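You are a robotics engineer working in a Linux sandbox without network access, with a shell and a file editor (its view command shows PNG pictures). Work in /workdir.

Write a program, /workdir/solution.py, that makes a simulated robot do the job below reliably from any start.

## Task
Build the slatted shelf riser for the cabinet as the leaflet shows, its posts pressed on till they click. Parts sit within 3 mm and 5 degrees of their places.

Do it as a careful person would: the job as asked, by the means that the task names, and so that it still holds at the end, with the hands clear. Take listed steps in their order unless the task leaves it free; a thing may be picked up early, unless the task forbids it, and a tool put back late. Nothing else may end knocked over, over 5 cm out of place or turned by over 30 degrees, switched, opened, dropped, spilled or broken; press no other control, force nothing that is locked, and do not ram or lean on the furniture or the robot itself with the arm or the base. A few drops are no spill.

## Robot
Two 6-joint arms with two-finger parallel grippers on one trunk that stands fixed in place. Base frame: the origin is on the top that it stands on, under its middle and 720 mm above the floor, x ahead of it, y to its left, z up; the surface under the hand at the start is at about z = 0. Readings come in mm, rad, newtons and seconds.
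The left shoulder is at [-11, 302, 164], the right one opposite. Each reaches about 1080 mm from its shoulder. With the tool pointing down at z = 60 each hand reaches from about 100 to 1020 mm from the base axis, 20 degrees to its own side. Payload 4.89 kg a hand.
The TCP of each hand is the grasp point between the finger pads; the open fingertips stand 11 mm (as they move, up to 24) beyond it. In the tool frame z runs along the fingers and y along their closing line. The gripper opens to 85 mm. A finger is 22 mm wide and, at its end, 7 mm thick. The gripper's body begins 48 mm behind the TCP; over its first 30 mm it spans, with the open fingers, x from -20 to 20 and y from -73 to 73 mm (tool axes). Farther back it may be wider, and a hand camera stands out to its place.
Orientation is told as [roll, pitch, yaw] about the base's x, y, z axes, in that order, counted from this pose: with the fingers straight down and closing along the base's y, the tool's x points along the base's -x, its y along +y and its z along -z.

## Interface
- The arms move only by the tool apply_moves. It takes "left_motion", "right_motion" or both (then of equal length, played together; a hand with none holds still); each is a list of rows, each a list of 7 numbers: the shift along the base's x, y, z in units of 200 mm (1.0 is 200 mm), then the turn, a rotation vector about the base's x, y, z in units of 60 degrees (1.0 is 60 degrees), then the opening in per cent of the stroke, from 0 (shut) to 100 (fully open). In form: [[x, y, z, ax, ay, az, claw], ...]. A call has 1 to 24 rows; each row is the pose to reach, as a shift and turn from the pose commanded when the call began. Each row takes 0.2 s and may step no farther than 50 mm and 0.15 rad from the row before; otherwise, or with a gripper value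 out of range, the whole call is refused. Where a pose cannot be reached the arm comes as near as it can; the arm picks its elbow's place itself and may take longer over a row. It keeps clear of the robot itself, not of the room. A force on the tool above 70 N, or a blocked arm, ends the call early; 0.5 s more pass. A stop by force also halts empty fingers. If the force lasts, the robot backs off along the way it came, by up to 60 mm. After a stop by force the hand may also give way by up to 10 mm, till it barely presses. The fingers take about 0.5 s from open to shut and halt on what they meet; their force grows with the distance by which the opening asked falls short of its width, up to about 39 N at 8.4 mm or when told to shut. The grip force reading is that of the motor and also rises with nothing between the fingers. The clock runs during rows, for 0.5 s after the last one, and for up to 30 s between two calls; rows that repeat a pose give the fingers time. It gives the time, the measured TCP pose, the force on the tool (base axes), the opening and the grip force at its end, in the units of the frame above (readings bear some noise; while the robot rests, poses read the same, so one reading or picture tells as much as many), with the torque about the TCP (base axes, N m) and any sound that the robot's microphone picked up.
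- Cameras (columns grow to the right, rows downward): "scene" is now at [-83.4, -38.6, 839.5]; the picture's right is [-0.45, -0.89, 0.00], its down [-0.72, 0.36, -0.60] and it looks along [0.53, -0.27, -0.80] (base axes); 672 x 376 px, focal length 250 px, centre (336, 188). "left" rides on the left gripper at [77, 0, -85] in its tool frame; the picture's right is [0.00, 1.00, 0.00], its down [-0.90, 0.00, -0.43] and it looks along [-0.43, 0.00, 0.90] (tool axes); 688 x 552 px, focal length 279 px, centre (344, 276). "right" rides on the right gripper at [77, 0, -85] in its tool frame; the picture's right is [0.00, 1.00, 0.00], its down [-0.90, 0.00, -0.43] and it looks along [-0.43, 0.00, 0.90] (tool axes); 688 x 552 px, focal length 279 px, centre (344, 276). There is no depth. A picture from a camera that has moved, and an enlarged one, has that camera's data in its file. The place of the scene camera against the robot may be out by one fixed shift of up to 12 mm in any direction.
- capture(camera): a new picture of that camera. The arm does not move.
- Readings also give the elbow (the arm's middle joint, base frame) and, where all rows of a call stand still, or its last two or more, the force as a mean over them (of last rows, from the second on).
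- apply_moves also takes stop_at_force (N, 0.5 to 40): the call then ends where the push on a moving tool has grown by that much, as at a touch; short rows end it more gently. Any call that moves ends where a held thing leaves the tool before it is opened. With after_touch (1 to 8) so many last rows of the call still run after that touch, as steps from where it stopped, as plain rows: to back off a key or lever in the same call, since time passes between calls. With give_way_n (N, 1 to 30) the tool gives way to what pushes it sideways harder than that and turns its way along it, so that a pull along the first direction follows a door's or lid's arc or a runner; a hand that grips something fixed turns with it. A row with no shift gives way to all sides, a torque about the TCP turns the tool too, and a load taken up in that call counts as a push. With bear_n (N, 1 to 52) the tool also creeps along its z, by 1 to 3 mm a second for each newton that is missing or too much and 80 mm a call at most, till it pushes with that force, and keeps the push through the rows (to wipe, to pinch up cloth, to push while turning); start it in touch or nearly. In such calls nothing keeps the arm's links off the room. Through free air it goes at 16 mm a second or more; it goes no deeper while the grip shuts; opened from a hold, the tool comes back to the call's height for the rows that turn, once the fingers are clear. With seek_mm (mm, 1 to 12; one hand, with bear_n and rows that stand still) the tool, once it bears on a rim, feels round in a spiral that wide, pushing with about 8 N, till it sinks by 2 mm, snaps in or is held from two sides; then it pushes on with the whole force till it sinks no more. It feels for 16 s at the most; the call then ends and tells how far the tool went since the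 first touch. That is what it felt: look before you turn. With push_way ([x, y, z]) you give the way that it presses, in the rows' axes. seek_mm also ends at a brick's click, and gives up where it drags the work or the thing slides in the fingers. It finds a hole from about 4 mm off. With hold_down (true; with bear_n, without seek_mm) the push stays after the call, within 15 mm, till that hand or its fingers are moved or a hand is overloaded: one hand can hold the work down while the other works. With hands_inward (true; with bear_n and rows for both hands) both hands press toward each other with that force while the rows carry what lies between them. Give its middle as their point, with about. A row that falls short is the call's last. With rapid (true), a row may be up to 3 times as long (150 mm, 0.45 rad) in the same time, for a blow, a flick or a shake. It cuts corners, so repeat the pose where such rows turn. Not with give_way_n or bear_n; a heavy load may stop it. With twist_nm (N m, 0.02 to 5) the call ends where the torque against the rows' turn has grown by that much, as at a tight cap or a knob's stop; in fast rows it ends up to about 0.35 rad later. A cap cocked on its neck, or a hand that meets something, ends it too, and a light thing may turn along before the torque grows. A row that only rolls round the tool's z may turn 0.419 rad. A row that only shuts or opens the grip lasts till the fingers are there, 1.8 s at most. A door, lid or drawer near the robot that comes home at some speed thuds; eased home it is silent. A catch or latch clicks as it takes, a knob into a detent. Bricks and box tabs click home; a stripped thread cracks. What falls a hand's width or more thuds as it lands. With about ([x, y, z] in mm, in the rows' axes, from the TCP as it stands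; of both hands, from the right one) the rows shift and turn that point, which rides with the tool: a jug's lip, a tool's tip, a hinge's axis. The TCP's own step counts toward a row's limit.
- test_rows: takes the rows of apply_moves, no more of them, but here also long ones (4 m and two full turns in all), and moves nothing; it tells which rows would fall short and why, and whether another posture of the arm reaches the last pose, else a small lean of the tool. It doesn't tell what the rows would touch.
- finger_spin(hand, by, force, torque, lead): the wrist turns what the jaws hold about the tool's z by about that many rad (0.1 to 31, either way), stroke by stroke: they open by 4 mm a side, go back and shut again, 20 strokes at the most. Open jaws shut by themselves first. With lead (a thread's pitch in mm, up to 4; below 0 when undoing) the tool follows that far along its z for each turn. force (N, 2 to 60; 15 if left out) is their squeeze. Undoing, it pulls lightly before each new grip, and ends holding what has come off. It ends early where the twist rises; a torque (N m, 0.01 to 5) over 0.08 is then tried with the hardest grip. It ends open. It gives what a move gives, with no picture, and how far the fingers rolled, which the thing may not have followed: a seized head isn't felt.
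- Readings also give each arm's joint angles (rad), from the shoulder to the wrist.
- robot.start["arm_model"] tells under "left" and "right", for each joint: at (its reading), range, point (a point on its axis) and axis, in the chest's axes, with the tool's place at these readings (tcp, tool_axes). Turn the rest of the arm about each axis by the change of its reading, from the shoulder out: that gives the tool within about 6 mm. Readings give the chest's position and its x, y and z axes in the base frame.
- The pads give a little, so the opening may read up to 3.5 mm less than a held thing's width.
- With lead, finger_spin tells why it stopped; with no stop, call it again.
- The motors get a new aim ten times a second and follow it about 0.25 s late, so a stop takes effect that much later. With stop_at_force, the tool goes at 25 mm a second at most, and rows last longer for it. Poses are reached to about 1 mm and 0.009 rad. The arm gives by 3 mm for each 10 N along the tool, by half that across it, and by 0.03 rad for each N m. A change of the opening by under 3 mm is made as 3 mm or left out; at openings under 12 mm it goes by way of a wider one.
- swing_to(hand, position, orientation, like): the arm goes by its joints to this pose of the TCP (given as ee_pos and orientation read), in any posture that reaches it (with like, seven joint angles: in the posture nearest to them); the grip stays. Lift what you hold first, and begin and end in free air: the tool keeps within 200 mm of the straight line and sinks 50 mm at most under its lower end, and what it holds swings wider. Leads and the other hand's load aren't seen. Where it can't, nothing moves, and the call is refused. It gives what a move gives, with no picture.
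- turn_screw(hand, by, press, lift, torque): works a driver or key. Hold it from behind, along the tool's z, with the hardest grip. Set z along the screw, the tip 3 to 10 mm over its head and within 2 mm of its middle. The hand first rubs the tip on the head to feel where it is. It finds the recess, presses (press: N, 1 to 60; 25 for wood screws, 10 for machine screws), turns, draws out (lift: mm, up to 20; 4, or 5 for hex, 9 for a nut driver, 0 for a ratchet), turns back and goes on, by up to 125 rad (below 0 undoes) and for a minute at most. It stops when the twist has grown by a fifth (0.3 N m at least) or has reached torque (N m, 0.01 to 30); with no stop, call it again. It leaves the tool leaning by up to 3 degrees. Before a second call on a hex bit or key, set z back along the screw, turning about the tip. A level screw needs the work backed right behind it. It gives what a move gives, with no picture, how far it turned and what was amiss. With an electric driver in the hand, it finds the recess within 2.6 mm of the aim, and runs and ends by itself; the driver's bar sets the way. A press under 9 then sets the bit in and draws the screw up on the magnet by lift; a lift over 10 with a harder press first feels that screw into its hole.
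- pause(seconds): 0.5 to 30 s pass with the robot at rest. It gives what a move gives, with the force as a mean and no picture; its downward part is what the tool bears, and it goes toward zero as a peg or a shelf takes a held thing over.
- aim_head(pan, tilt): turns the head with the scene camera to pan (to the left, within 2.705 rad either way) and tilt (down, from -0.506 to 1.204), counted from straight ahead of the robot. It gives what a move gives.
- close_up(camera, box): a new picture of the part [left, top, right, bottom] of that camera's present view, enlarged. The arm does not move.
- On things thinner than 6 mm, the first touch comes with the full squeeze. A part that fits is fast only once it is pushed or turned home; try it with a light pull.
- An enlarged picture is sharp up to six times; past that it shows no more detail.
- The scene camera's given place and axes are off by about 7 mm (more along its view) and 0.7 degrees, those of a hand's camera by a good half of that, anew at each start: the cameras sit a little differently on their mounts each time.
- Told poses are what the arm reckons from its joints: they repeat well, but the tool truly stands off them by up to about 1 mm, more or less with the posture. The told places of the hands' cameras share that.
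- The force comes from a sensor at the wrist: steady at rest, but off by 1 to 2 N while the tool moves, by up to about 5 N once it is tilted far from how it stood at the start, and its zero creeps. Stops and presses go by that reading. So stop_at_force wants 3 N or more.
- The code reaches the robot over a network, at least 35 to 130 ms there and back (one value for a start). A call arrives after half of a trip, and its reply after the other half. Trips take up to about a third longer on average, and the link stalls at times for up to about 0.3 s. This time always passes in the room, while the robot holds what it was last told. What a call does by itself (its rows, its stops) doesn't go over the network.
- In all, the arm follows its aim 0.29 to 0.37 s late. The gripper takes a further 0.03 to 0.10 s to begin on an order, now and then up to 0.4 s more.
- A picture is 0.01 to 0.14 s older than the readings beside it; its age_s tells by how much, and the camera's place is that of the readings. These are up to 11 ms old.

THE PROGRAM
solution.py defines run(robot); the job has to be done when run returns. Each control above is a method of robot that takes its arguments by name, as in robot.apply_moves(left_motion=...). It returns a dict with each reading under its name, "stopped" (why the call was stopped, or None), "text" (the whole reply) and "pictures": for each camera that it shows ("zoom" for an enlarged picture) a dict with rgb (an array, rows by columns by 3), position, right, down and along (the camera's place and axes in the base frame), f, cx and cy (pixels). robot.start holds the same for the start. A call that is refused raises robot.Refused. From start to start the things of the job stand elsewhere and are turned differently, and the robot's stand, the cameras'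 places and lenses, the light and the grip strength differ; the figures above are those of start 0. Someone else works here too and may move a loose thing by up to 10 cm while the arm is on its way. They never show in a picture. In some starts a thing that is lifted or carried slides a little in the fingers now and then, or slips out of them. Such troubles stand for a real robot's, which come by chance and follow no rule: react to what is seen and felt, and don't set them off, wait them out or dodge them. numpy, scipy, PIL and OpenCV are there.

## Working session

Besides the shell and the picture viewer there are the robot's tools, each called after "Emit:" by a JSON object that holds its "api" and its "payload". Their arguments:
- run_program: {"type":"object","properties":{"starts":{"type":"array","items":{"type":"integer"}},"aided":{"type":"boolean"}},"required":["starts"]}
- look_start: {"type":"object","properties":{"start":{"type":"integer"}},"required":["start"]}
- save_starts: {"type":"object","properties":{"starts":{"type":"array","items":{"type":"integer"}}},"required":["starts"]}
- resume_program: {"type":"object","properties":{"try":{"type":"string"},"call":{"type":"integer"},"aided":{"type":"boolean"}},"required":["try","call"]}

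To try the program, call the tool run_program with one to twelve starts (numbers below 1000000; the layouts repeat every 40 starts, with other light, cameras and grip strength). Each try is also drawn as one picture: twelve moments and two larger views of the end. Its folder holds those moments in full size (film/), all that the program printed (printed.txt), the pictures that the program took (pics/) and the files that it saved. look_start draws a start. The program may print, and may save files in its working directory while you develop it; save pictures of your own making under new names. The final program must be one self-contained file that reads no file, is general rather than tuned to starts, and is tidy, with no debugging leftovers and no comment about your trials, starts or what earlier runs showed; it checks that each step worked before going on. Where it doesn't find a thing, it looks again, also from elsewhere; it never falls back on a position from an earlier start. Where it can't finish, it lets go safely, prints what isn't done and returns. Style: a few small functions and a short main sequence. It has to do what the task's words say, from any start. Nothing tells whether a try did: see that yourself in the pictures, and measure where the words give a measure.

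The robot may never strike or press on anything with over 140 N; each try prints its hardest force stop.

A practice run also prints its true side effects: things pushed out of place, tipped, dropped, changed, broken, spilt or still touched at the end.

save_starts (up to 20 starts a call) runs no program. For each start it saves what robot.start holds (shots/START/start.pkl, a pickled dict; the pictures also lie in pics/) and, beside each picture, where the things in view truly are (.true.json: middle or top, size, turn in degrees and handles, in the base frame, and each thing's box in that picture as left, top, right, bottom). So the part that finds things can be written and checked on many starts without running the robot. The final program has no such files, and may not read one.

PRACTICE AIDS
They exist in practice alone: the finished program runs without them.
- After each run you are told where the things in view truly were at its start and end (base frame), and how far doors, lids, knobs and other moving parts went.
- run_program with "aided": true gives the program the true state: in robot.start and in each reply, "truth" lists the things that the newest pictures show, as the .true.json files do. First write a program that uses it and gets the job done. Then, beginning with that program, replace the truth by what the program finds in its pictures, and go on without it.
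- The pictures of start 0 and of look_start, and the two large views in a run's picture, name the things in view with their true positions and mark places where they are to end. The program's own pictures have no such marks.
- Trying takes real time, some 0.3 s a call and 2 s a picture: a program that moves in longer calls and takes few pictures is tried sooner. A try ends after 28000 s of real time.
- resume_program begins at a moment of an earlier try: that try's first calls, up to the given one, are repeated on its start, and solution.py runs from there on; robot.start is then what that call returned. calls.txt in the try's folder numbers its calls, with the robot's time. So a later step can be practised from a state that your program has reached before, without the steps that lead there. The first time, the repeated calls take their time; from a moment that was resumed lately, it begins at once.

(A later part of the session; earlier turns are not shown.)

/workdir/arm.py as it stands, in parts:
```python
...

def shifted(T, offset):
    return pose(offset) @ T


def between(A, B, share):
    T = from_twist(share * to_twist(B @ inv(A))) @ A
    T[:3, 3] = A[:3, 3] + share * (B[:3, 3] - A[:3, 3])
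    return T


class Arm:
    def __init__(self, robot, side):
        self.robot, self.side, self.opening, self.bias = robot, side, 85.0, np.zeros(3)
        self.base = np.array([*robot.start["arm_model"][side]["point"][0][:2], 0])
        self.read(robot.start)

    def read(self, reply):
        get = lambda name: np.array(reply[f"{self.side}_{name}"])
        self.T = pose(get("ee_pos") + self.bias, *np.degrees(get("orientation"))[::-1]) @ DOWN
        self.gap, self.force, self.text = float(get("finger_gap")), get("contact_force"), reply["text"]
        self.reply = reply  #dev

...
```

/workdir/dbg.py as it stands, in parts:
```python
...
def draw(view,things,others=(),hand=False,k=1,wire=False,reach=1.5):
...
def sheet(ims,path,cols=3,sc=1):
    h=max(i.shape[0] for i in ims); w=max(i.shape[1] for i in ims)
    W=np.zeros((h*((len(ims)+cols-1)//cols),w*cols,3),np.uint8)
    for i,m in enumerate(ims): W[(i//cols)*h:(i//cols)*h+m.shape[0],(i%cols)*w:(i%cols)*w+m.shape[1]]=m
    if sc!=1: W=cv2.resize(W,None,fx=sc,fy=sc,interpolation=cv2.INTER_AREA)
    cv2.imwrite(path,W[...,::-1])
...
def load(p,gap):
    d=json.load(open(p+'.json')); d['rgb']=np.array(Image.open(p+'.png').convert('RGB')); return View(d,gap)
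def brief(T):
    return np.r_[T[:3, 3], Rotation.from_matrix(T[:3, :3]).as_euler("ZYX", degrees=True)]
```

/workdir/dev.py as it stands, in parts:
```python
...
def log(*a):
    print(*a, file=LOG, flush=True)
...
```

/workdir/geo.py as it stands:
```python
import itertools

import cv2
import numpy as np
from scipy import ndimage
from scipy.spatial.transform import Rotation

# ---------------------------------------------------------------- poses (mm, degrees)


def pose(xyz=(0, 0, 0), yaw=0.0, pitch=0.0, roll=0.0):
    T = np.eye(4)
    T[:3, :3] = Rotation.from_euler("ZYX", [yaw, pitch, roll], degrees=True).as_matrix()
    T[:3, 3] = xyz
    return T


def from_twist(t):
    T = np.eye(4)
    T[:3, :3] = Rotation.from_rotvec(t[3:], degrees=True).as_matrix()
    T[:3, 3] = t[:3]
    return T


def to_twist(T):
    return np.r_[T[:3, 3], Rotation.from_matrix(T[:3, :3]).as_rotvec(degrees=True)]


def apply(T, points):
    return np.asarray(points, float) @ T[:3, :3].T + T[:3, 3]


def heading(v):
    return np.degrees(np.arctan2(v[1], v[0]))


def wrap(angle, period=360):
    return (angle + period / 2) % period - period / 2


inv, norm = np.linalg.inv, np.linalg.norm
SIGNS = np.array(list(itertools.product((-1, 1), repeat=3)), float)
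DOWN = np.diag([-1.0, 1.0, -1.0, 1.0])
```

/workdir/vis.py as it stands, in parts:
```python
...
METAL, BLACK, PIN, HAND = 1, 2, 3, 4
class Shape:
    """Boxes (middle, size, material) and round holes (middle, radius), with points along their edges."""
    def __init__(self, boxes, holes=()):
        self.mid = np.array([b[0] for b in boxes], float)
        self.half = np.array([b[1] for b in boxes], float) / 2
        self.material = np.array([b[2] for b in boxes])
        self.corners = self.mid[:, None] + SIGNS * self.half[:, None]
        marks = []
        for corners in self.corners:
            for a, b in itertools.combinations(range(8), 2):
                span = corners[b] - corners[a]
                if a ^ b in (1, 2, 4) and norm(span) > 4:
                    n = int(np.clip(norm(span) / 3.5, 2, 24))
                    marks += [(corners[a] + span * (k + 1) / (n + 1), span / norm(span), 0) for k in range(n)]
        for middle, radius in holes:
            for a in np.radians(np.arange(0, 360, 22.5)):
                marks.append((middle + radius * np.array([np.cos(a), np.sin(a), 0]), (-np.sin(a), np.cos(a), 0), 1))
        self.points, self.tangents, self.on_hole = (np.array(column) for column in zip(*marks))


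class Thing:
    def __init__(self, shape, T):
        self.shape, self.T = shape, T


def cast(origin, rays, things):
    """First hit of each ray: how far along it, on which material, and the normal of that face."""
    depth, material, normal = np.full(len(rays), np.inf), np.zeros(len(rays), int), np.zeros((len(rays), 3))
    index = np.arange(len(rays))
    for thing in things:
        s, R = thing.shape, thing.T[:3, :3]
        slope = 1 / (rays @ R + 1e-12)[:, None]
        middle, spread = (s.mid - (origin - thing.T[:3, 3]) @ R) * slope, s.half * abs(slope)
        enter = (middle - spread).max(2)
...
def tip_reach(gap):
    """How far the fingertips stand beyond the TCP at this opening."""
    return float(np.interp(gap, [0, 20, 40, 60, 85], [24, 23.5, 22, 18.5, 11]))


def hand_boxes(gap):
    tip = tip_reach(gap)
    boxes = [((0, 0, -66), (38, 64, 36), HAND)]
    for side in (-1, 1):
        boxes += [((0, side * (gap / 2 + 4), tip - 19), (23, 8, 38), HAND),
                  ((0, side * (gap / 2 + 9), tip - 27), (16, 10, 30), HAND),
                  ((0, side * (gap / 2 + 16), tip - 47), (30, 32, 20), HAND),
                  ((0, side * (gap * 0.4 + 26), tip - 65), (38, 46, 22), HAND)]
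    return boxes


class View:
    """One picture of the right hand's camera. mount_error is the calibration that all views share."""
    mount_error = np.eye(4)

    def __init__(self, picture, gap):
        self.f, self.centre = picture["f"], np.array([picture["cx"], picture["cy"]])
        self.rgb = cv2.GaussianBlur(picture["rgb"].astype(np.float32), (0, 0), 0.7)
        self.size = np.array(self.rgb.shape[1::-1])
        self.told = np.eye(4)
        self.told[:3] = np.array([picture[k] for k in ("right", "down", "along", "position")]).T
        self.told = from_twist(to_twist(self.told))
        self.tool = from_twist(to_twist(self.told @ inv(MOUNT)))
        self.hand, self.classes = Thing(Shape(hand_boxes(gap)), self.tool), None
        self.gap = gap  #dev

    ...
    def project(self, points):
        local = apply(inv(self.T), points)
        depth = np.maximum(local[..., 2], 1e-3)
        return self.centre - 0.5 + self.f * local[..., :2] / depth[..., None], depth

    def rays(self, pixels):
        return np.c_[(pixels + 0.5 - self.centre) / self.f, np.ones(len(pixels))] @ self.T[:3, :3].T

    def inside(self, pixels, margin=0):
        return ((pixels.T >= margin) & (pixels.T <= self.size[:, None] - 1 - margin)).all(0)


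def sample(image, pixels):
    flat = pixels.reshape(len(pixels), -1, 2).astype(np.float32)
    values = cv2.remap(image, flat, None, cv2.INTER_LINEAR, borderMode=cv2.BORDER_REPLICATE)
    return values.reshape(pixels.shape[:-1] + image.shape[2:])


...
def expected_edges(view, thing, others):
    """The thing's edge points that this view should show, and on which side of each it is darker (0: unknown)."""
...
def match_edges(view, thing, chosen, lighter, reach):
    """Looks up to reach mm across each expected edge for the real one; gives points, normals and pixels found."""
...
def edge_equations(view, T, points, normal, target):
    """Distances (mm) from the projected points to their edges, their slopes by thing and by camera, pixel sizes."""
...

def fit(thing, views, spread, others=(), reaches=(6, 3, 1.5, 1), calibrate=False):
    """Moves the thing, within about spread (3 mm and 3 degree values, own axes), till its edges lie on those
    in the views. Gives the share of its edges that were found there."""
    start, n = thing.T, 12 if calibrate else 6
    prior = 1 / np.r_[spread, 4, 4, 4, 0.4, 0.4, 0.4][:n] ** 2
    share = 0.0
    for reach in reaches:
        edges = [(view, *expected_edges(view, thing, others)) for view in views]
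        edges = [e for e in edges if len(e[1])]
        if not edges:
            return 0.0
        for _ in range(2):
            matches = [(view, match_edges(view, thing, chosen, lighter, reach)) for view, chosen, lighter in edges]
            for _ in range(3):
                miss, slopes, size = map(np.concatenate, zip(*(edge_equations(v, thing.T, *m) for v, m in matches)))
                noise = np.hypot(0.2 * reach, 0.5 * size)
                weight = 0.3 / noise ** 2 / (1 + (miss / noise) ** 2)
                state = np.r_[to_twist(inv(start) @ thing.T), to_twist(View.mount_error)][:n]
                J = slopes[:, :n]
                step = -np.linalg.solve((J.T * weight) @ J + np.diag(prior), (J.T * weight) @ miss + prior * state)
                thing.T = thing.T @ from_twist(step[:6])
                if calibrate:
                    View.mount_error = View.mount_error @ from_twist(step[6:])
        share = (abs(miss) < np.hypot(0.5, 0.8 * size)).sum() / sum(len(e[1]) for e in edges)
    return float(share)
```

```bash
cd /workdir
python3 - <<'E'
s=open('vis.py').read()
s=s.replace('''        self.mid = np.array([b[0] for b in boxes], float)
''','''        self.boxes = boxes
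        self.mid = np.array([b[0] for b in boxes], float)
''')
s=s.replace('''class Thing:
    def __init__(self, shape, T):
        self.shape, self.T = shape, T
''','''class Thing:
    def __init__(self, shape, T):
        self.shape, self.T = shape, T

    @property
    def place(self):
        return self.T[:3, 3]

    def distances(self, points):
        """Signed distance of each point from the nearest box."""
        out = abs(apply(inv(self.T), points)[:, None] - self.shape.mid) - self.shape.half
        return (norm(np.maximum(out, 0), axis=2) + np.minimum(out.max(2), 0)).min(1)
''')
a=s.index('def hand_boxes'); b=s.index('class View')
s=s[:a]+'''@functools.cache
def hand_shape(gap):
    """Palm, body, camera with its bracket, plug, and the links of both fingers."""
    boxes = [((0, 0, -66), (38, 64, 36)), ((0, 0, -150), (76, 76, 140)), ((88, 0, -104), (30, 30, 32)),
             ((55, 0, -110), (40, 16, 8)), ((-46, 0, -97), (22, 26, 38))]
    tip = tip_reach(gap)
    for side in (-1, 1):
        boxes += [((0, side * (gap / 2 + 4), tip - 19), (23, 8, 38)), ((0, side * (gap / 2 + 9), tip - 27), (16, 10, 30)),
                  ((0, side * (gap / 2 + 16), tip - 47), (30, 32, 20)), ((0, side * (gap * 0.4 + 26), tip - 65), (38, 46, 22))]
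    return Shape([(middle, size, HAND) for middle, size in boxes])


'''+s[b:]
s=s.replace("Thing(Shape(hand_boxes(gap)), self.tool)","Thing(hand_shape(round(gap)), self.tool)")
a=s.index('def fit(')
s=s[:a]+'''def fit(thing, views, spread, others=(), reaches=(6, 3, 1.5, 1), pivot=np.eye(4), calibrate=False):
    """Moves the thing, within about spread (three mm and three degree values in the pivot's axes), till its edges
    lie on those in the views. Gives the share of its edges that were found there."""
    start, n = thing.T @ pivot, 12 if calibrate else 6
    prior = 1 / np.r_[spread, 4, 4, 4, 0.4, 0.4, 0.4][:n] ** 2
    for reach in reaches:
        edges = [(view, *expected_edges(view, thing, others)) for view in views]
        edges = [e for e in edges if len(e[1])]
        if not edges:
            return 0.0
        for _ in range(2):
            matches = [(view, *match_edges(view, thing, chosen, lighter, reach)) for view, chosen, lighter in edges]
            for _ in range(3):
                rows = [edge_equations(view, thing.T @ pivot, apply(inv(pivot), points), *rest) for view, points, *rest in matches]
                miss, slopes, size = map(np.concatenate, zip(*rows))
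                noise = np.hypot(0.2 * reach, 0.5 * size)
                weight = 0.3 / noise ** 2 / (1 + (miss / noise) ** 2)
                state = np.r_[to_twist(inv(start) @ thing.T @ pivot), to_twist(View.mount_error)][:n]
                J = slopes[:, :n]
                step = -np.linalg.solve((J.T * weight) @ J + np.diag(prior), (J.T * weight) @ miss + prior * state)
                thing.T = thing.T @ pivot @ from_twist(step[:6]) @ inv(pivot)
                if calibrate:
                    View.mount_error = View.mount_error @ from_twist(step[6:])
    return float((abs(miss) < np.hypot(0.5, 0.8 * size)).sum() / sum(len(e[1]) for e in edges))
'''
open('vis.py','w').write(s)
s=open('geo.py').read()
s=s.replace("import itertools","import functools\nimport itertools")
s=s.replace('''def heading(v):''','''def shifted(T, offset):
    return pose(offset) @ T


def raised(T, by):
    return shifted(T, (0, 0, by))


def between(A, B, share):
    T = from_twist(share * to_twist(B @ inv(A))) @ A
    T[:3, 3] = A[:3, 3] + share * (B[:3, 3] - A[:3, 3])
    return T


def heading(v):''')
open('geo.py','w').write(s)
E
cat > find.py <<'E'
from vis import *

# ---------------------------------------------------------------- finding things on the bench

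AREA, CELL = np.array([[-60, -1150], [700, 350]]), 2.0
WHITE, DARK, GREEN, BLUE = 1, 2, 3, 4


def colour_classes(view):
    """Per pixel: how surely it is bright metal, black plastic, the green bench top, a blue tray."""
    if view.classes is None:
        r, g, b = np.log(view.rgb + 8).transpose(2, 0, 1)
        greenness, blueness, light = g - (r + b) / 2, (b - r) / 2, view.rgb.mean(2)
        plain = soft((0.2 - abs(blueness)) / 0.06)
        green = plain * soft((greenness - 0.095) / 0.03)
        bench = light[green > 0.9]
        light = light / (np.percentile(bench, 70) if bench.size > 2000 else 150)
        white = (plain - green) * soft((light - 0.85) / 0.2)
        dark = plain * soft((0.11 - greenness) / 0.04) * soft((0.58 - light) / 0.15)
        view.classes = np.dstack([white, dark, green, soft((blueness - 0.2) / 0.06)]).astype(np.float32)
    return view.classes


def soft(x):
    return np.clip(x + 0.5, 0, 1)


def uncovered(view, things):
    """Which pixels neither the hand nor one of these things covers."""
    mask = np.ones(view.rgb.shape[:2], np.uint8)
    for thing in (view.hand, *things):
        pixels, depth = view.project(apply(thing.T, thing.shape.corners))
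        for outline in np.clip(pixels, -3000, 3000)[(depth.min(1) > 5) & (thing.shape.material > 0)]:
            cv2.fillConvexPoly(mask, cv2.convexHull(outline.astype(np.int32)), 0)
    return cv2.erode(mask, np.ones((3, 3), np.uint8))


def top_views(views, height, known=()):
    """The colour classes of each view laid onto the level plane at this height, and where each view sees it."""
    xs, ys = (np.arange(low, high, CELL) for low, high in AREA.T)
    grid = np.dstack([*np.meshgrid(xs, ys), np.full((len(ys), len(xs)), height)])
    layers, seen = [], []
    for view in views:
        pixels = np.clip(view.project(grid)[0], -9, 9999).astype(np.float32)
        seen.append(cv2.remap(uncovered(view, known), pixels, None, cv2.INTER_NEAREST))
        layers.append(cv2.remap(colour_classes(view), pixels, None, cv2.INTER_LINEAR) * seen[-1][..., None])
    return np.array(layers), np.array(seen, np.float32)


def match_pattern(views, pattern, count, known=()):
    """The best level poses of a pattern: its height, the turn after which it repeats, and its patches
    (x, y, length, width, colour class; a negative class means any other colour)."""
    height, period, patches = pattern
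    layers, seen = top_views(views, height, known)
    plan = layers.sum(0) / np.maximum(seen.sum(0), 1.5)[..., None]
    outline = cv2.convexHull(cv2.findNonZero(seen.sum(0)))[:, 0]
    best, best_yaw = np.zeros(plan.shape[:2], np.float32), np.zeros(plan.shape[:2])
    for yaw in np.arange(0, period, 3.0):
        turn = pose(yaw=-yaw)[:2, :2]
        low, high = (outline @ turn.T).min(0), (outline @ turn.T).max(0)
        M, size = np.c_[turn, -low], tuple((high - low).astype(int) + 1)
        turned, score = cv2.split(cv2.warpAffine(plan, M, size)), 1.0
        for x, y, length, width, colour in patches:
            mean = cv2.blur(turned[abs(colour) - 1], (int(length / CELL) | 1, int(width / CELL) | 1))
            mean = cv2.warpAffine(mean, np.c_[np.eye(2), [-x / CELL, -y / CELL]], size, flags=cv2.INTER_NEAREST)
            score = score * (mean if colour > 0 else 1 - mean)
        score = cv2.warpAffine(score, M, plan.shape[1::-1], flags=cv2.WARP_INVERSE_MAP | cv2.INTER_LINEAR)
        best_yaw[score > best] = yaw
        best = np.maximum(best, score)
    found = []
    while len(found) < count and best.max() > 0.03:
        row, column = np.unravel_index(best.argmax(), best.shape)
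        found.append(pose([*(AREA[0] + CELL * np.array([column, row])), height], best_yaw[row, column]))
        SCORES.append(best.max())  #dev
        cv2.circle(best, (int(column), int(row)), int(max(18, 0.6 * max(p[1] for p in patches)) / CELL), 0, -1)
    return found


SCORES = []  #dev
def blackness(thing, views, others):
    """How many of the thing's black pieces look black, less those that don't."""
    black = thing.shape.material == BLACK
    points = apply(thing.T, (thing.shape.corners[black] + thing.shape.mid[black, None]).reshape(-1, 3) / 2)
    total = 0.0
    for view in views:
        pixels = view.project(points)[0]
        shown = view.inside(pixels) & (cast(view.T[:3, 3], view.rays(pixels), [thing, view.hand, *others])[1] == BLACK)
        if shown.any():
            total += (2 * sample(colour_classes(view), pixels[shown])[:, 0, DARK - 1] - 1).sum() / 8
    return total / len(views)
E
cat > parts.py <<'E'
from find import *

# ---------------------------------------------------------------- the parts

HALF_LONG, HALF_SHORT, PINS = 110.5, 85.5, (-80, -40, 0, 40, 80)
CORNERS = [(a * HALF_LONG, b * HALF_SHORT) for a in (-1, 1) for b in (-1, 1)]
ENDS = (-1, 1)

FRAME = Shape([((0, b * HALF_SHORT, 9.5), (202, 18.7, 14), METAL) for b in ENDS]
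              + [((a * HALF_LONG, 0, 9.5), (18.7, 152, 14), METAL) for a in ENDS] + [((0, 0, 11.5), (202, 152, 2), 0)]
              + [((x, y, z), size, BLACK) for x, y in CORNERS
                 for z, size in ((9.5, (19, 19, 14)), (25, (14.2, 14.2, 17)), (35.25, (11, 11, 3.5)))])
FRAME_PATTERN = (18, 180, [(0, b * HALF_SHORT, 180, 10, WHITE) for b in ENDS] + [(a * HALF_LONG, 0, 10, 130, WHITE) for a in ENDS]
                 + [(x, y, 14, 14, -WHITE) for x, y in CORNERS] + [(0, b * 104, 180, 6, -WHITE) for b in ENDS])
TRAY = Shape([((0, b * 127.5, 11), (300, 5, 22), METAL) for b in ENDS] + [((a * 147.5, 0, 11), (5, 260, 22), METAL) for a in ENDS])
TRAY_PATTERN = (18, 180, [(0, b * y, 260, 6, colour) for b in ENDS for y, colour in ((126, BLUE), (135, -BLUE))]
                + [(a * x, 0, 6, 220, colour) for a in ENDS for x, colour in ((146, BLUE), (155, -BLUE))])


class Kind(Shape):
    """A sort of part.
    looks: patterns that show it from above, each with the poses that it may have under that pattern.
    holds: where fingers may take it: a point, and how far their tips reach past that.
    sides: the turns of the hand about it. twins: the turns of it that make no difference.
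    ends: its points that must meet their mates. stroke: how far it goes down from where they meet."""

    def __init__(self, name, width, boxes, looks, holds, sides, twins, ends, stroke, holes=()):
        super().__init__(boxes, holes)
        self.name, self.width, self.looks, self.holds = name, width, looks, holds
        self.sides, self.twins, self.ends, self.stroke = sides, twins, np.array(ends), stroke


QUARTERS, HALVES = [pose(yaw=a) for a in (0, 90, 180, 270)], [pose(yaw=a) for a in (0, 180)]
ROLLS = [pose(roll=a) for a in (0, 90, -90)]


def bar_pattern(height, length, colour):
    return (height, 180, [(a * length / 4, 0, length / 2 - 10, 10, WHITE) for a in ENDS] * 2
            + [(a * (length / 2 + 9), 0, 10, 14, colour) for a in ENDS] + [(0, b * 23, length, 6, -WHITE) for b in ENDS])


CAP = [(0, 0, 14, 14, DARK)] * 2 + [(a * 18, 0, 8, 14, -DARK) for a in ENDS] + [(0, b * 18, 14, 8, -DARK) for b in ENDS]
POST = Kind("post", 19, [((0, 0, -1.75), (18.7, 18.7, 96.5), METAL), ((0, 0, 48.25), (18.9, 18.9, 3.5), BLACK)],
            looks=[((z, 1, CAP), [pose((0, 0, -50), a) for a in (0, 30, 60)]) for z in (104, 125)]
            + [(bar_pattern(z, 100, -WHITE), [pose((0, 0, -9.5), pitch=a) for a in (90, -90)]) for z in (22, 40)],
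            holds=[((0, 0, 40), 23.5), ((0, 0, 25), 8)], sides=QUARTERS, twins=QUARTERS, ends=[(0, 0, -50)], stroke=20.5)
RAIL = Kind("rail", 19, [((0, 0, 0), (152, 18.7, 18.7), METAL)] + [((x, 0, 13.8), (5, 5, 9), PIN) for x in PINS]
            + [((b * HALF_SHORT, 0, z), size, BLACK) for b in ENDS for z, size in ((0, (18.9, 18.7, 18.7)), (-16.5, (8, 8, 14)))],
            looks=[(bar_pattern(z, 152, DARK), [raised(roll, -9.5) for roll in ROLLS]) for z in (32, 55, 135)],
            holds=[((x, 0, 0), depth) for depth in (8, 2) for x in (20, -20, 60, -60)],
            sides=[roll @ half for roll in ROLLS for half in HALVES], twins=HALVES,
            ends=[(b * HALF_SHORT, 0, -24) for b in ENDS], stroke=15)
SLAT = Kind("slat", 22, [((0, 0, 0), (240, 22, 10), METAL)], holes=[(np.array([a * HALF_LONG, 0, 5]), 3.5) for a in ENDS],
            looks=[(bar_pattern(z, 240, -WHITE), [pose((0, 0, -5))]) for z in (24, 45, 150)],
            holds=[((x, 0, 0), depth) for depth in (9, 3.5) for x in (15, -15, 45, -45)],
            sides=HALVES, twins=HALVES, ends=[(a * HALF_LONG, 0, -5) for a in ENDS], stroke=9)

# Where the parts belong, in the frame's axes and in the leaflet's order.
STEPS = [[Thing(POST, pose((x, y, 66.5))) for x, y in CORNERS],
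         [Thing(RAIL, pose((a * HALF_LONG, 0, 126), 90)) for a in ENDS],
         [Thing(SLAT, pose((0, y, 140.5))) for y in PINS]]


def frame_with(seats):
    return Shape(FRAME.boxes + [(apply(seat.T, middle), abs(seat.T[:3, :3]) @ size, material)
                                for seat in seats for middle, size, material in seat.shape.boxes])


LOOSE, LEVEL = (6, 6, 6, 12, 12, 12), (8, 8, 0.3, 0.03, 0.03, 5)


def recognise(kind, guesses, views, others):
    """The part that the views show near one of the guessed poses, or None."""
    best, found = 0.0, None
    for T in guesses:
        part = Thing(kind, T)
        share, black = fit(part, views, LOOSE, others, (8, 5, 3, 1.5, 1)), blackness(part, views, others)
        plausible = apply(part.T, kind.corners)[..., 2].min() > -6 and (kind is SLAT or black > 0.1)
        part.note = (round(share, 2), round(float(black), 2))  #dev
        if plausible and share > 0.5 and share + 0.3 * black > best:
            best, found = share + 0.3 * black, part
    return found


def search(kind, count, views, known):
    """Up to count parts of this kind that are not among the known things."""
    found = []
    for pattern, offsets in kind.looks:
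        for T in match_pattern(views, pattern, count - len(found) + 2, known + found) if len(found) < count else ():
            part = len(found) < count and recognise(kind, [T @ offset for offset in offsets], views, known + found)
            if part and all(thing.distances([part.place])[0] > 3 for thing in known + found):
                found.append(part)
    return found
E
cat t_find.py | head -30; ls runs
```

```text
import pickle,time
from dbg import *
from find import *
ims=[]
for s in (2,7,16,18):
    o=pickle.load(open(f'runs/007_start{s}/survey.pkl','rb'))
    V=[View(c['pictures']['right'],85) for _,c in o]
    tr={(t['name'],tuple(t['centre'])):t for _,c in o for t in c['truth']}
    print('==',s)
    for name,h,pat,per,n in (('riser frame',22,FRAME_PATTERN,180,2),('corner post',104,CAP_PATTERN,1,7),('side rail',32,RAIL_PATTERN,180,6),('slat',24,SLAT_PATTERN,180,8)):
        t0=time.time(); f=match_pattern(V,h,pat,per,n)
        C=np.array([t['centre'][:2] for t in tr.values() if t['name']==name])
        print(name,round(time.time()-t0,1),[(round(float(sc),2),int(norm(C-T[:2,3],axis=1).min())) for sc,T in f])
    ims+= [(colour_classes(v)[...,[0,2,1]]*255).astype(np.uint8) for v in V[:2]]
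sheet(ims,'/tmp/m0.png',4,0.6)
003_start0
004_start0
005_start1
006_start38
007_start16
007_start18
007_start2
007_start7
008_start15
009_start15
010_start15
011_start15
```

```bash
cd /workdir; cat > t_find.py <<'E'
import pickle,time
from dbg import *
from parts import *
import find
ims=[]
for s in (2,7,16,18):
    o=pickle.load(open(f'runs/007_start{s}/survey.pkl','rb'))
    V=[View(c['pictures']['right'],85) for _,c in o]
    tr={(t['name'],tuple(t['centre'])):t for _,c in o for t in c['truth']}
    print('==',s,[brief(v.tool@DOWN).round() for v in V] if s==2 else '')
    View.mount_error=np.eye(4)
    def err(name,p):
        L=[t for t in tr.values() if t['name']==name]; C=np.array([t['centre'] for t in L]); i=norm(C[:,:2]-p.place[:2],axis=1).argmin()
        return (p.place-C[i]).round(1),L[i]['tilt']
    t0=time.time()
    F=Thing(FRAME,match_pattern(V,FRAME_PATTERN,1)[0]); F.T[2,3]=0
    print('frame',find.SCORES[-1],fit(F,V,LEVEL,calibrate=True,reaches=(10,6,4,3,2)),err('riser frame',F),to_twist(View.mount_error))
    trays=[Thing(TRAY,raised(T,-18)) for T in match_pattern(V,TRAY_PATTERN,2)]
    for t in trays: e=err('parts tray',t); print('tray',np.round(find.SCORES[-2:],2),e,fit(t,V,LEVEL),err('parts tray',t))
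    known=[F]; parts=[]
    for kind,name,n in ((POST,'corner post',4),(SLAT,'slat',5),(RAIL,'side rail',2)):
        find.SCORES.clear(); t1=time.time()
        f=search(kind,n,V,known+parts); parts+=f
        print(name,round(time.time()-t1,1),np.round(find.SCORES,2))
        for p in f: print('   ',p.note,*err(name,p),brief(p.T)[3:].round())
    ims+=[draw(v,[F]+trays+parts,wire=True) for v in V[1:3]]
sheet(ims,'/tmp/m.png',4,0.6)
E
python3 t_find.py
```

```text
== 2 [array([ 351., -828.,  310.,   -0.,   -0.,    0.]), array([ 350., -479.,  310.,   -0.,   -0.,   -0.]), array([ 350., -189.,  310.,   -0.,   -0.,   -0.])]
frame 0.8112263 0.82578125 (array([ -0.4,  -2.3, -19. ]), 0) [-0.13  2.29 -4.75  0.31  0.03  0.23]
tray [0.12 0.07] (array([-2., -8., -7.]), 0) 0.26360544217687076 (array([-1.2, -7.1, -7.4]), 0)
tray [0.12 0.07] (array([ -2.,   0., -11.]), 0) 0.27074235807860264 (array([ -0.1,  -3.7, -11.2]), 0)Traceback (most recent call last):
  File "/workdir/t_find.py", line 23, in <module>
    f=search(kind,n,V,known+parts); parts+=f
  File "/workdir/parts.py", line 90, in search
    part = len(found) < count and recognise(kind, [T @ offset for offset in offsets], views, known + found)
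                                  ~~~~~~~~~^^^^^^^^^^^^^^^^^^^^^^^^^^^^^^^^^^^^^^^^^^^^^^^^^^^^^^^^^^^^^^^^
  File "/workdir/parts.py", line 77, in recognise
    share, black = fit(part, views, LOOSE, others, (8, 5, 3, 1.5, 1)), blackness(part, views, others)
                                                                       ~~~~~~~~~^^^^^^^^^^^^^^^^^^^^^
  File "/workdir/find.py", line 89, in blackness
    total += (2 * sample(colour_classes(view), pixels[shown])[:, 0, DARK - 1] - 1).sum() / 8
                  ~~~~~~~~~~~~~~~~~~~~~~~~~~~~~~~~~~~~~~~~~~~^^^^^^^^^^^^^^^^
IndexError: too many indices for array: array is 2-dimensional, but 3 were indexed
```

View /tmp/m.png

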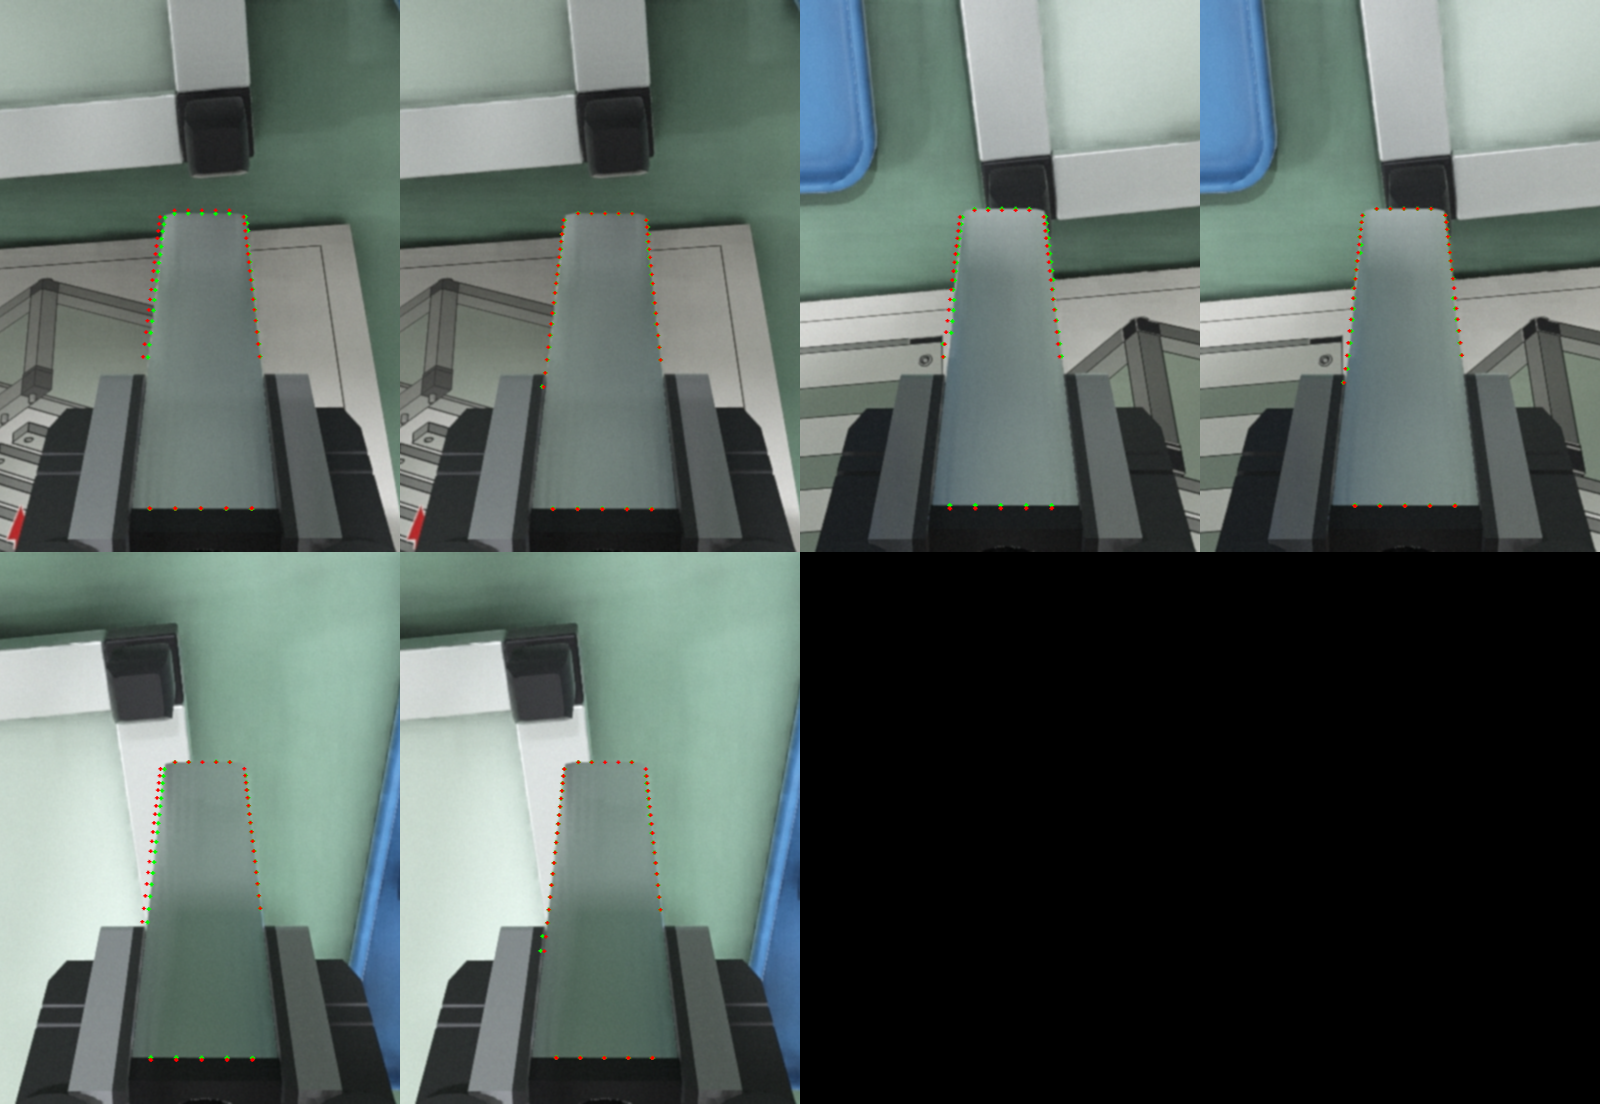

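```bash
cd /workdir; sed -i 's/\[:, 0, DARK - 1\]/[:, DARK - 1]/' find.py; python3 t_find.py; cat > /tmp/a.py <<'E'
import sys; sys.path.insert(0,'/workdir')
from dbg import *
from parts import *
R=pickle.load(open('/workdir/runs/010_start15/records.pkl','rb'))
View.mount_error=R[0]['cal']
d='/workdir/runs/010_start15/pics/'
T=Thing(TRAY,pose((340,-728.5,0)));T2=Thing(TRAY,pose((314,-152,-8),-6))
ims=[draw(load(d+'075_right',40),[T],wire=True,k=2)[0:700,200:1000],draw(load(d+'044_right',40),[T2],wire=True,k=2)[0:700,576:1376]]
sheet(ims,'/tmp/m.png',2,1)
E
python3 /tmp/a.py
```

```text
== 2 [array([ 351., -828.,  310.,   -0.,   -0.,    0.]), array([ 350., -479.,  310.,   -0.,   -0.,   -0.]), array([ 350., -189.,  310.,   -0.,   -0.,   -0.])]
frame 0.8112263 0.82578125 (array([ -0.4,  -2.3, -19. ]), 0) [-0.13  2.29 -4.75  0.31  0.03  0.23]
tray [0.12 0.07] (array([-2., -8., -7.]), 0) 0.26360544217687076 (array([-1.2, -7.1, -7.4]), 0)
tray [0.12 0.07] (array([ -2.,   0., -11.]), 0) 0.27074235807860264 (array([ -0.1,  -3.7, -11.2]), 0)
corner post 0.7 [0.97 0.88 0.74 0.66 0.37 0.28]
    (0.84, 0.66) [ 0.1 -1.8 -0.9] 0 [4. 0. 0.]
    (0.84, 0.67) [-0.4 -2.2 -0.9] 0 [ 5.  0. -0.]
    (0.81, 0.67) [-0.2  2.  -1.5] 5 [-0. -0. -0.]
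    (0.92, 0.67) [ 0.1 -2.3 -0.7] 0 [94. -0. -0.]
slat 1.3 [0.97 0.95 0.95 0.92 0.68 0.31 0.29]
    (0.9, 0.0) [-0.3 -2.4 -0.1] 0 [0. 0. 1.]
    (0.98, 0.0) [-0.7 -2.1 -0.4] 0 [-0. -0.  3.]
    (0.97, 0.0) [-0.5 -2.3 -0.2] 0 [0. 0. 2.]
    (0.98, 0.0) [-0.6 -2.4 -0.1] 0 [0. 0. 3.]
    (0.88, 0.0) [-0.7 -2.  -0.4] 0 [0. 0. 4.]
side rail 1.5 [0.32 0.32]
    (0.81, 1.98) [-1.1 -0.2  0.1] 66 [ 14.   4. -71.]
    (0.86, 1.32) [ 0.2 -2.6  2.5] 3 [25. -2. -3.]
== 7 
frame 0.6100528 0.7674641148325358 (array([  1.7,  -1. , -19. ]), 0) [-0.45 -0.32  0.74 -0.06  0.35  0.03]
corner post 0.7 [0.92 0.78 0.44 0.37 0.36 0.32]
    (0.72, 0.67) [ 2.1 -0.5 -1.1] 0 [0. 0. 0.]
    (0.92, 0.67) [ 1.9 -1.  -1.1] 0 [90.  0. -0.]
    (0.73, 0.67) [ 2.2 -0.8 -1.3] 0 [ 0. -0. -0.]
    (0.88, 0.67) [ 2.1 -1.  -1.3] 0 [ 1. -0. -0.]
slat 2.5 [0.69 0.64 0.56 0.53 0.5  0.43 0.41 0.19 0.17 0.17]
    (0.91, 0.0) [ 2.6  0.2 -1.5] 0 [-0.  0.  2.]
    (0.87, 0.0) [ 2.6 -0.4 -0.9] 0 [-0.  0.  1.]
    (0.9, 0.0) [ 2.6 -0.2 -1.1] 0 [-0.  0.  1.]
    (0.88, 0.0) [ 2.7  0.2 -1.2] 0 [0. 0. 3.]
    (0.86, 0.0) [ -0.7 -12.   25.5] 0 [ 3.  5. 16.]
side rail 1.7 [0.69 0.68]
    (0.88, 2.0) [ 1.6 -1.2  2.1] 0 [ 7. -0. -2.]
    (0.87, 2.11) [ 1.9 -0.7  1.9] 0 [175.   0.   0.]
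== 16 
frame 0.8456531 0.8042414355628059 (array([ -7.7,  -2.5, -19. ]), 0) [-0.42 -0.91  4.76  0.56 -0.17  0.46]
tray [0.19 0.1 ] (array([-9., -6., -7.]), 0) 0.19756838905775076 (array([-9. , -4. , -7.3]), 0)
tray [0.19 0.1 ] (array([ -9.,   1., -11.]), 0) 0.20411392405063292 (array([ -8.3,  -0.7, -11.4]), 0)
corner post 0.7 [0.89 0.83 0.78 0.62 0.34 0.34]
    (0.83, 0.67) [-7.7 -2.9 -1.7] 0 [-2.  0.  0.]
    (0.9, 0.67) [-7.8 -2.1 -1.1] 0 [-0.  0.  0.]
    (0.8, 0.59) [-7.2 -2.9 -1.9] 0 [-2.  0.  0.]
    (0.82, 0.67) [-7.3 -2.6 -1.3] 0 [-1.  0. -0.]
slat 1.4 [0.98 0.98 0.97 0.97 0.96 0.32 0.32]
    (0.92, 0.0) [-8.5 -2.9  0.5] 0 [-1.  0.  3.]
    (0.96, 0.0) [-8.4 -3.   0.6] 0 [-1.  0.  3.]
    (0.84, 0.0) [-7.8 -2.9  0.6] 0 [-1.  0.  1.]
    (0.85, 0.0) [-7.7 -2.8  0.5] 0 [-1.  0.  3.]
    (0.77, 0.0) [-7.9 -2.8  0.4] 0 [-1.  0. -0.]
side rail 1.7 [0.47 0.24]
    (0.68, 1.5) [-6.1 -0.8 -0.7] 55 [148.   3.  58.]
    (0.87, 1.32) [-8.1 -3.1  0.9] 0 [-2.  0. -2.]
== 18 
frame 0.9508949 0.8384679433805162 (array([  2.1,  -3.3, -19. ]), 0) [-0.19  0.1   0.85  0.27  0.03  0.09]
tray [0.95 0.08] (array([ 2., -9., -7.]), 0) 0.3347457627118644 (array([ 3.3, -9.8, -6.9]), 0)
corner post 0.7 [1.   0.95 0.74 0.68 0.37 0.32]
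    (0.85, 0.67) [ 2.4 -4.1 -1.1] 0 [-2.  0.  0.]
    (0.74, 0.67) [ 2.7 -4.5 -1.2] 0 [87.  0. -0.]
    (0.7, 0.67) [ 2.3 -4.2 -1.3] 0 [89. -0. -0.]
    (0.79, 0.62) [ 2.2 -4.1 -1.4] 0 [-2. -0.  0.]
slat 1.8 [0.93 0.85 0.85 0.77 0.64 0.47 0.46]
    (0.94, 0.0) [ 2.6 -3.9  0.2] 0 [ 5. -0. -1.]
    (0.85, 0.0) [ 2.6 -4.4  0.4] 0 [ 5. -0.  2.]
    (0.87, 0.0) [ 2.5 -3.8  0. ] 0 [ 5. -0.  1.]
    (0.83, 0.0) [ 2.6 -4.   0.2] 0 [ 5. -0.  2.]
    (0.87, 0.0) [ 2.7 -4.5  0.4] 0 [5. 0. 3.]
side rail 2.5 [0.37 0.12]
    (0.91, 1.06) [ 2.6 -4.4  1.1] 0 [-2. -0. -1.]
    (0.86, 0.93) [ 2.4 -4.4  1.6] 5 [122.  -2.   4.]
```

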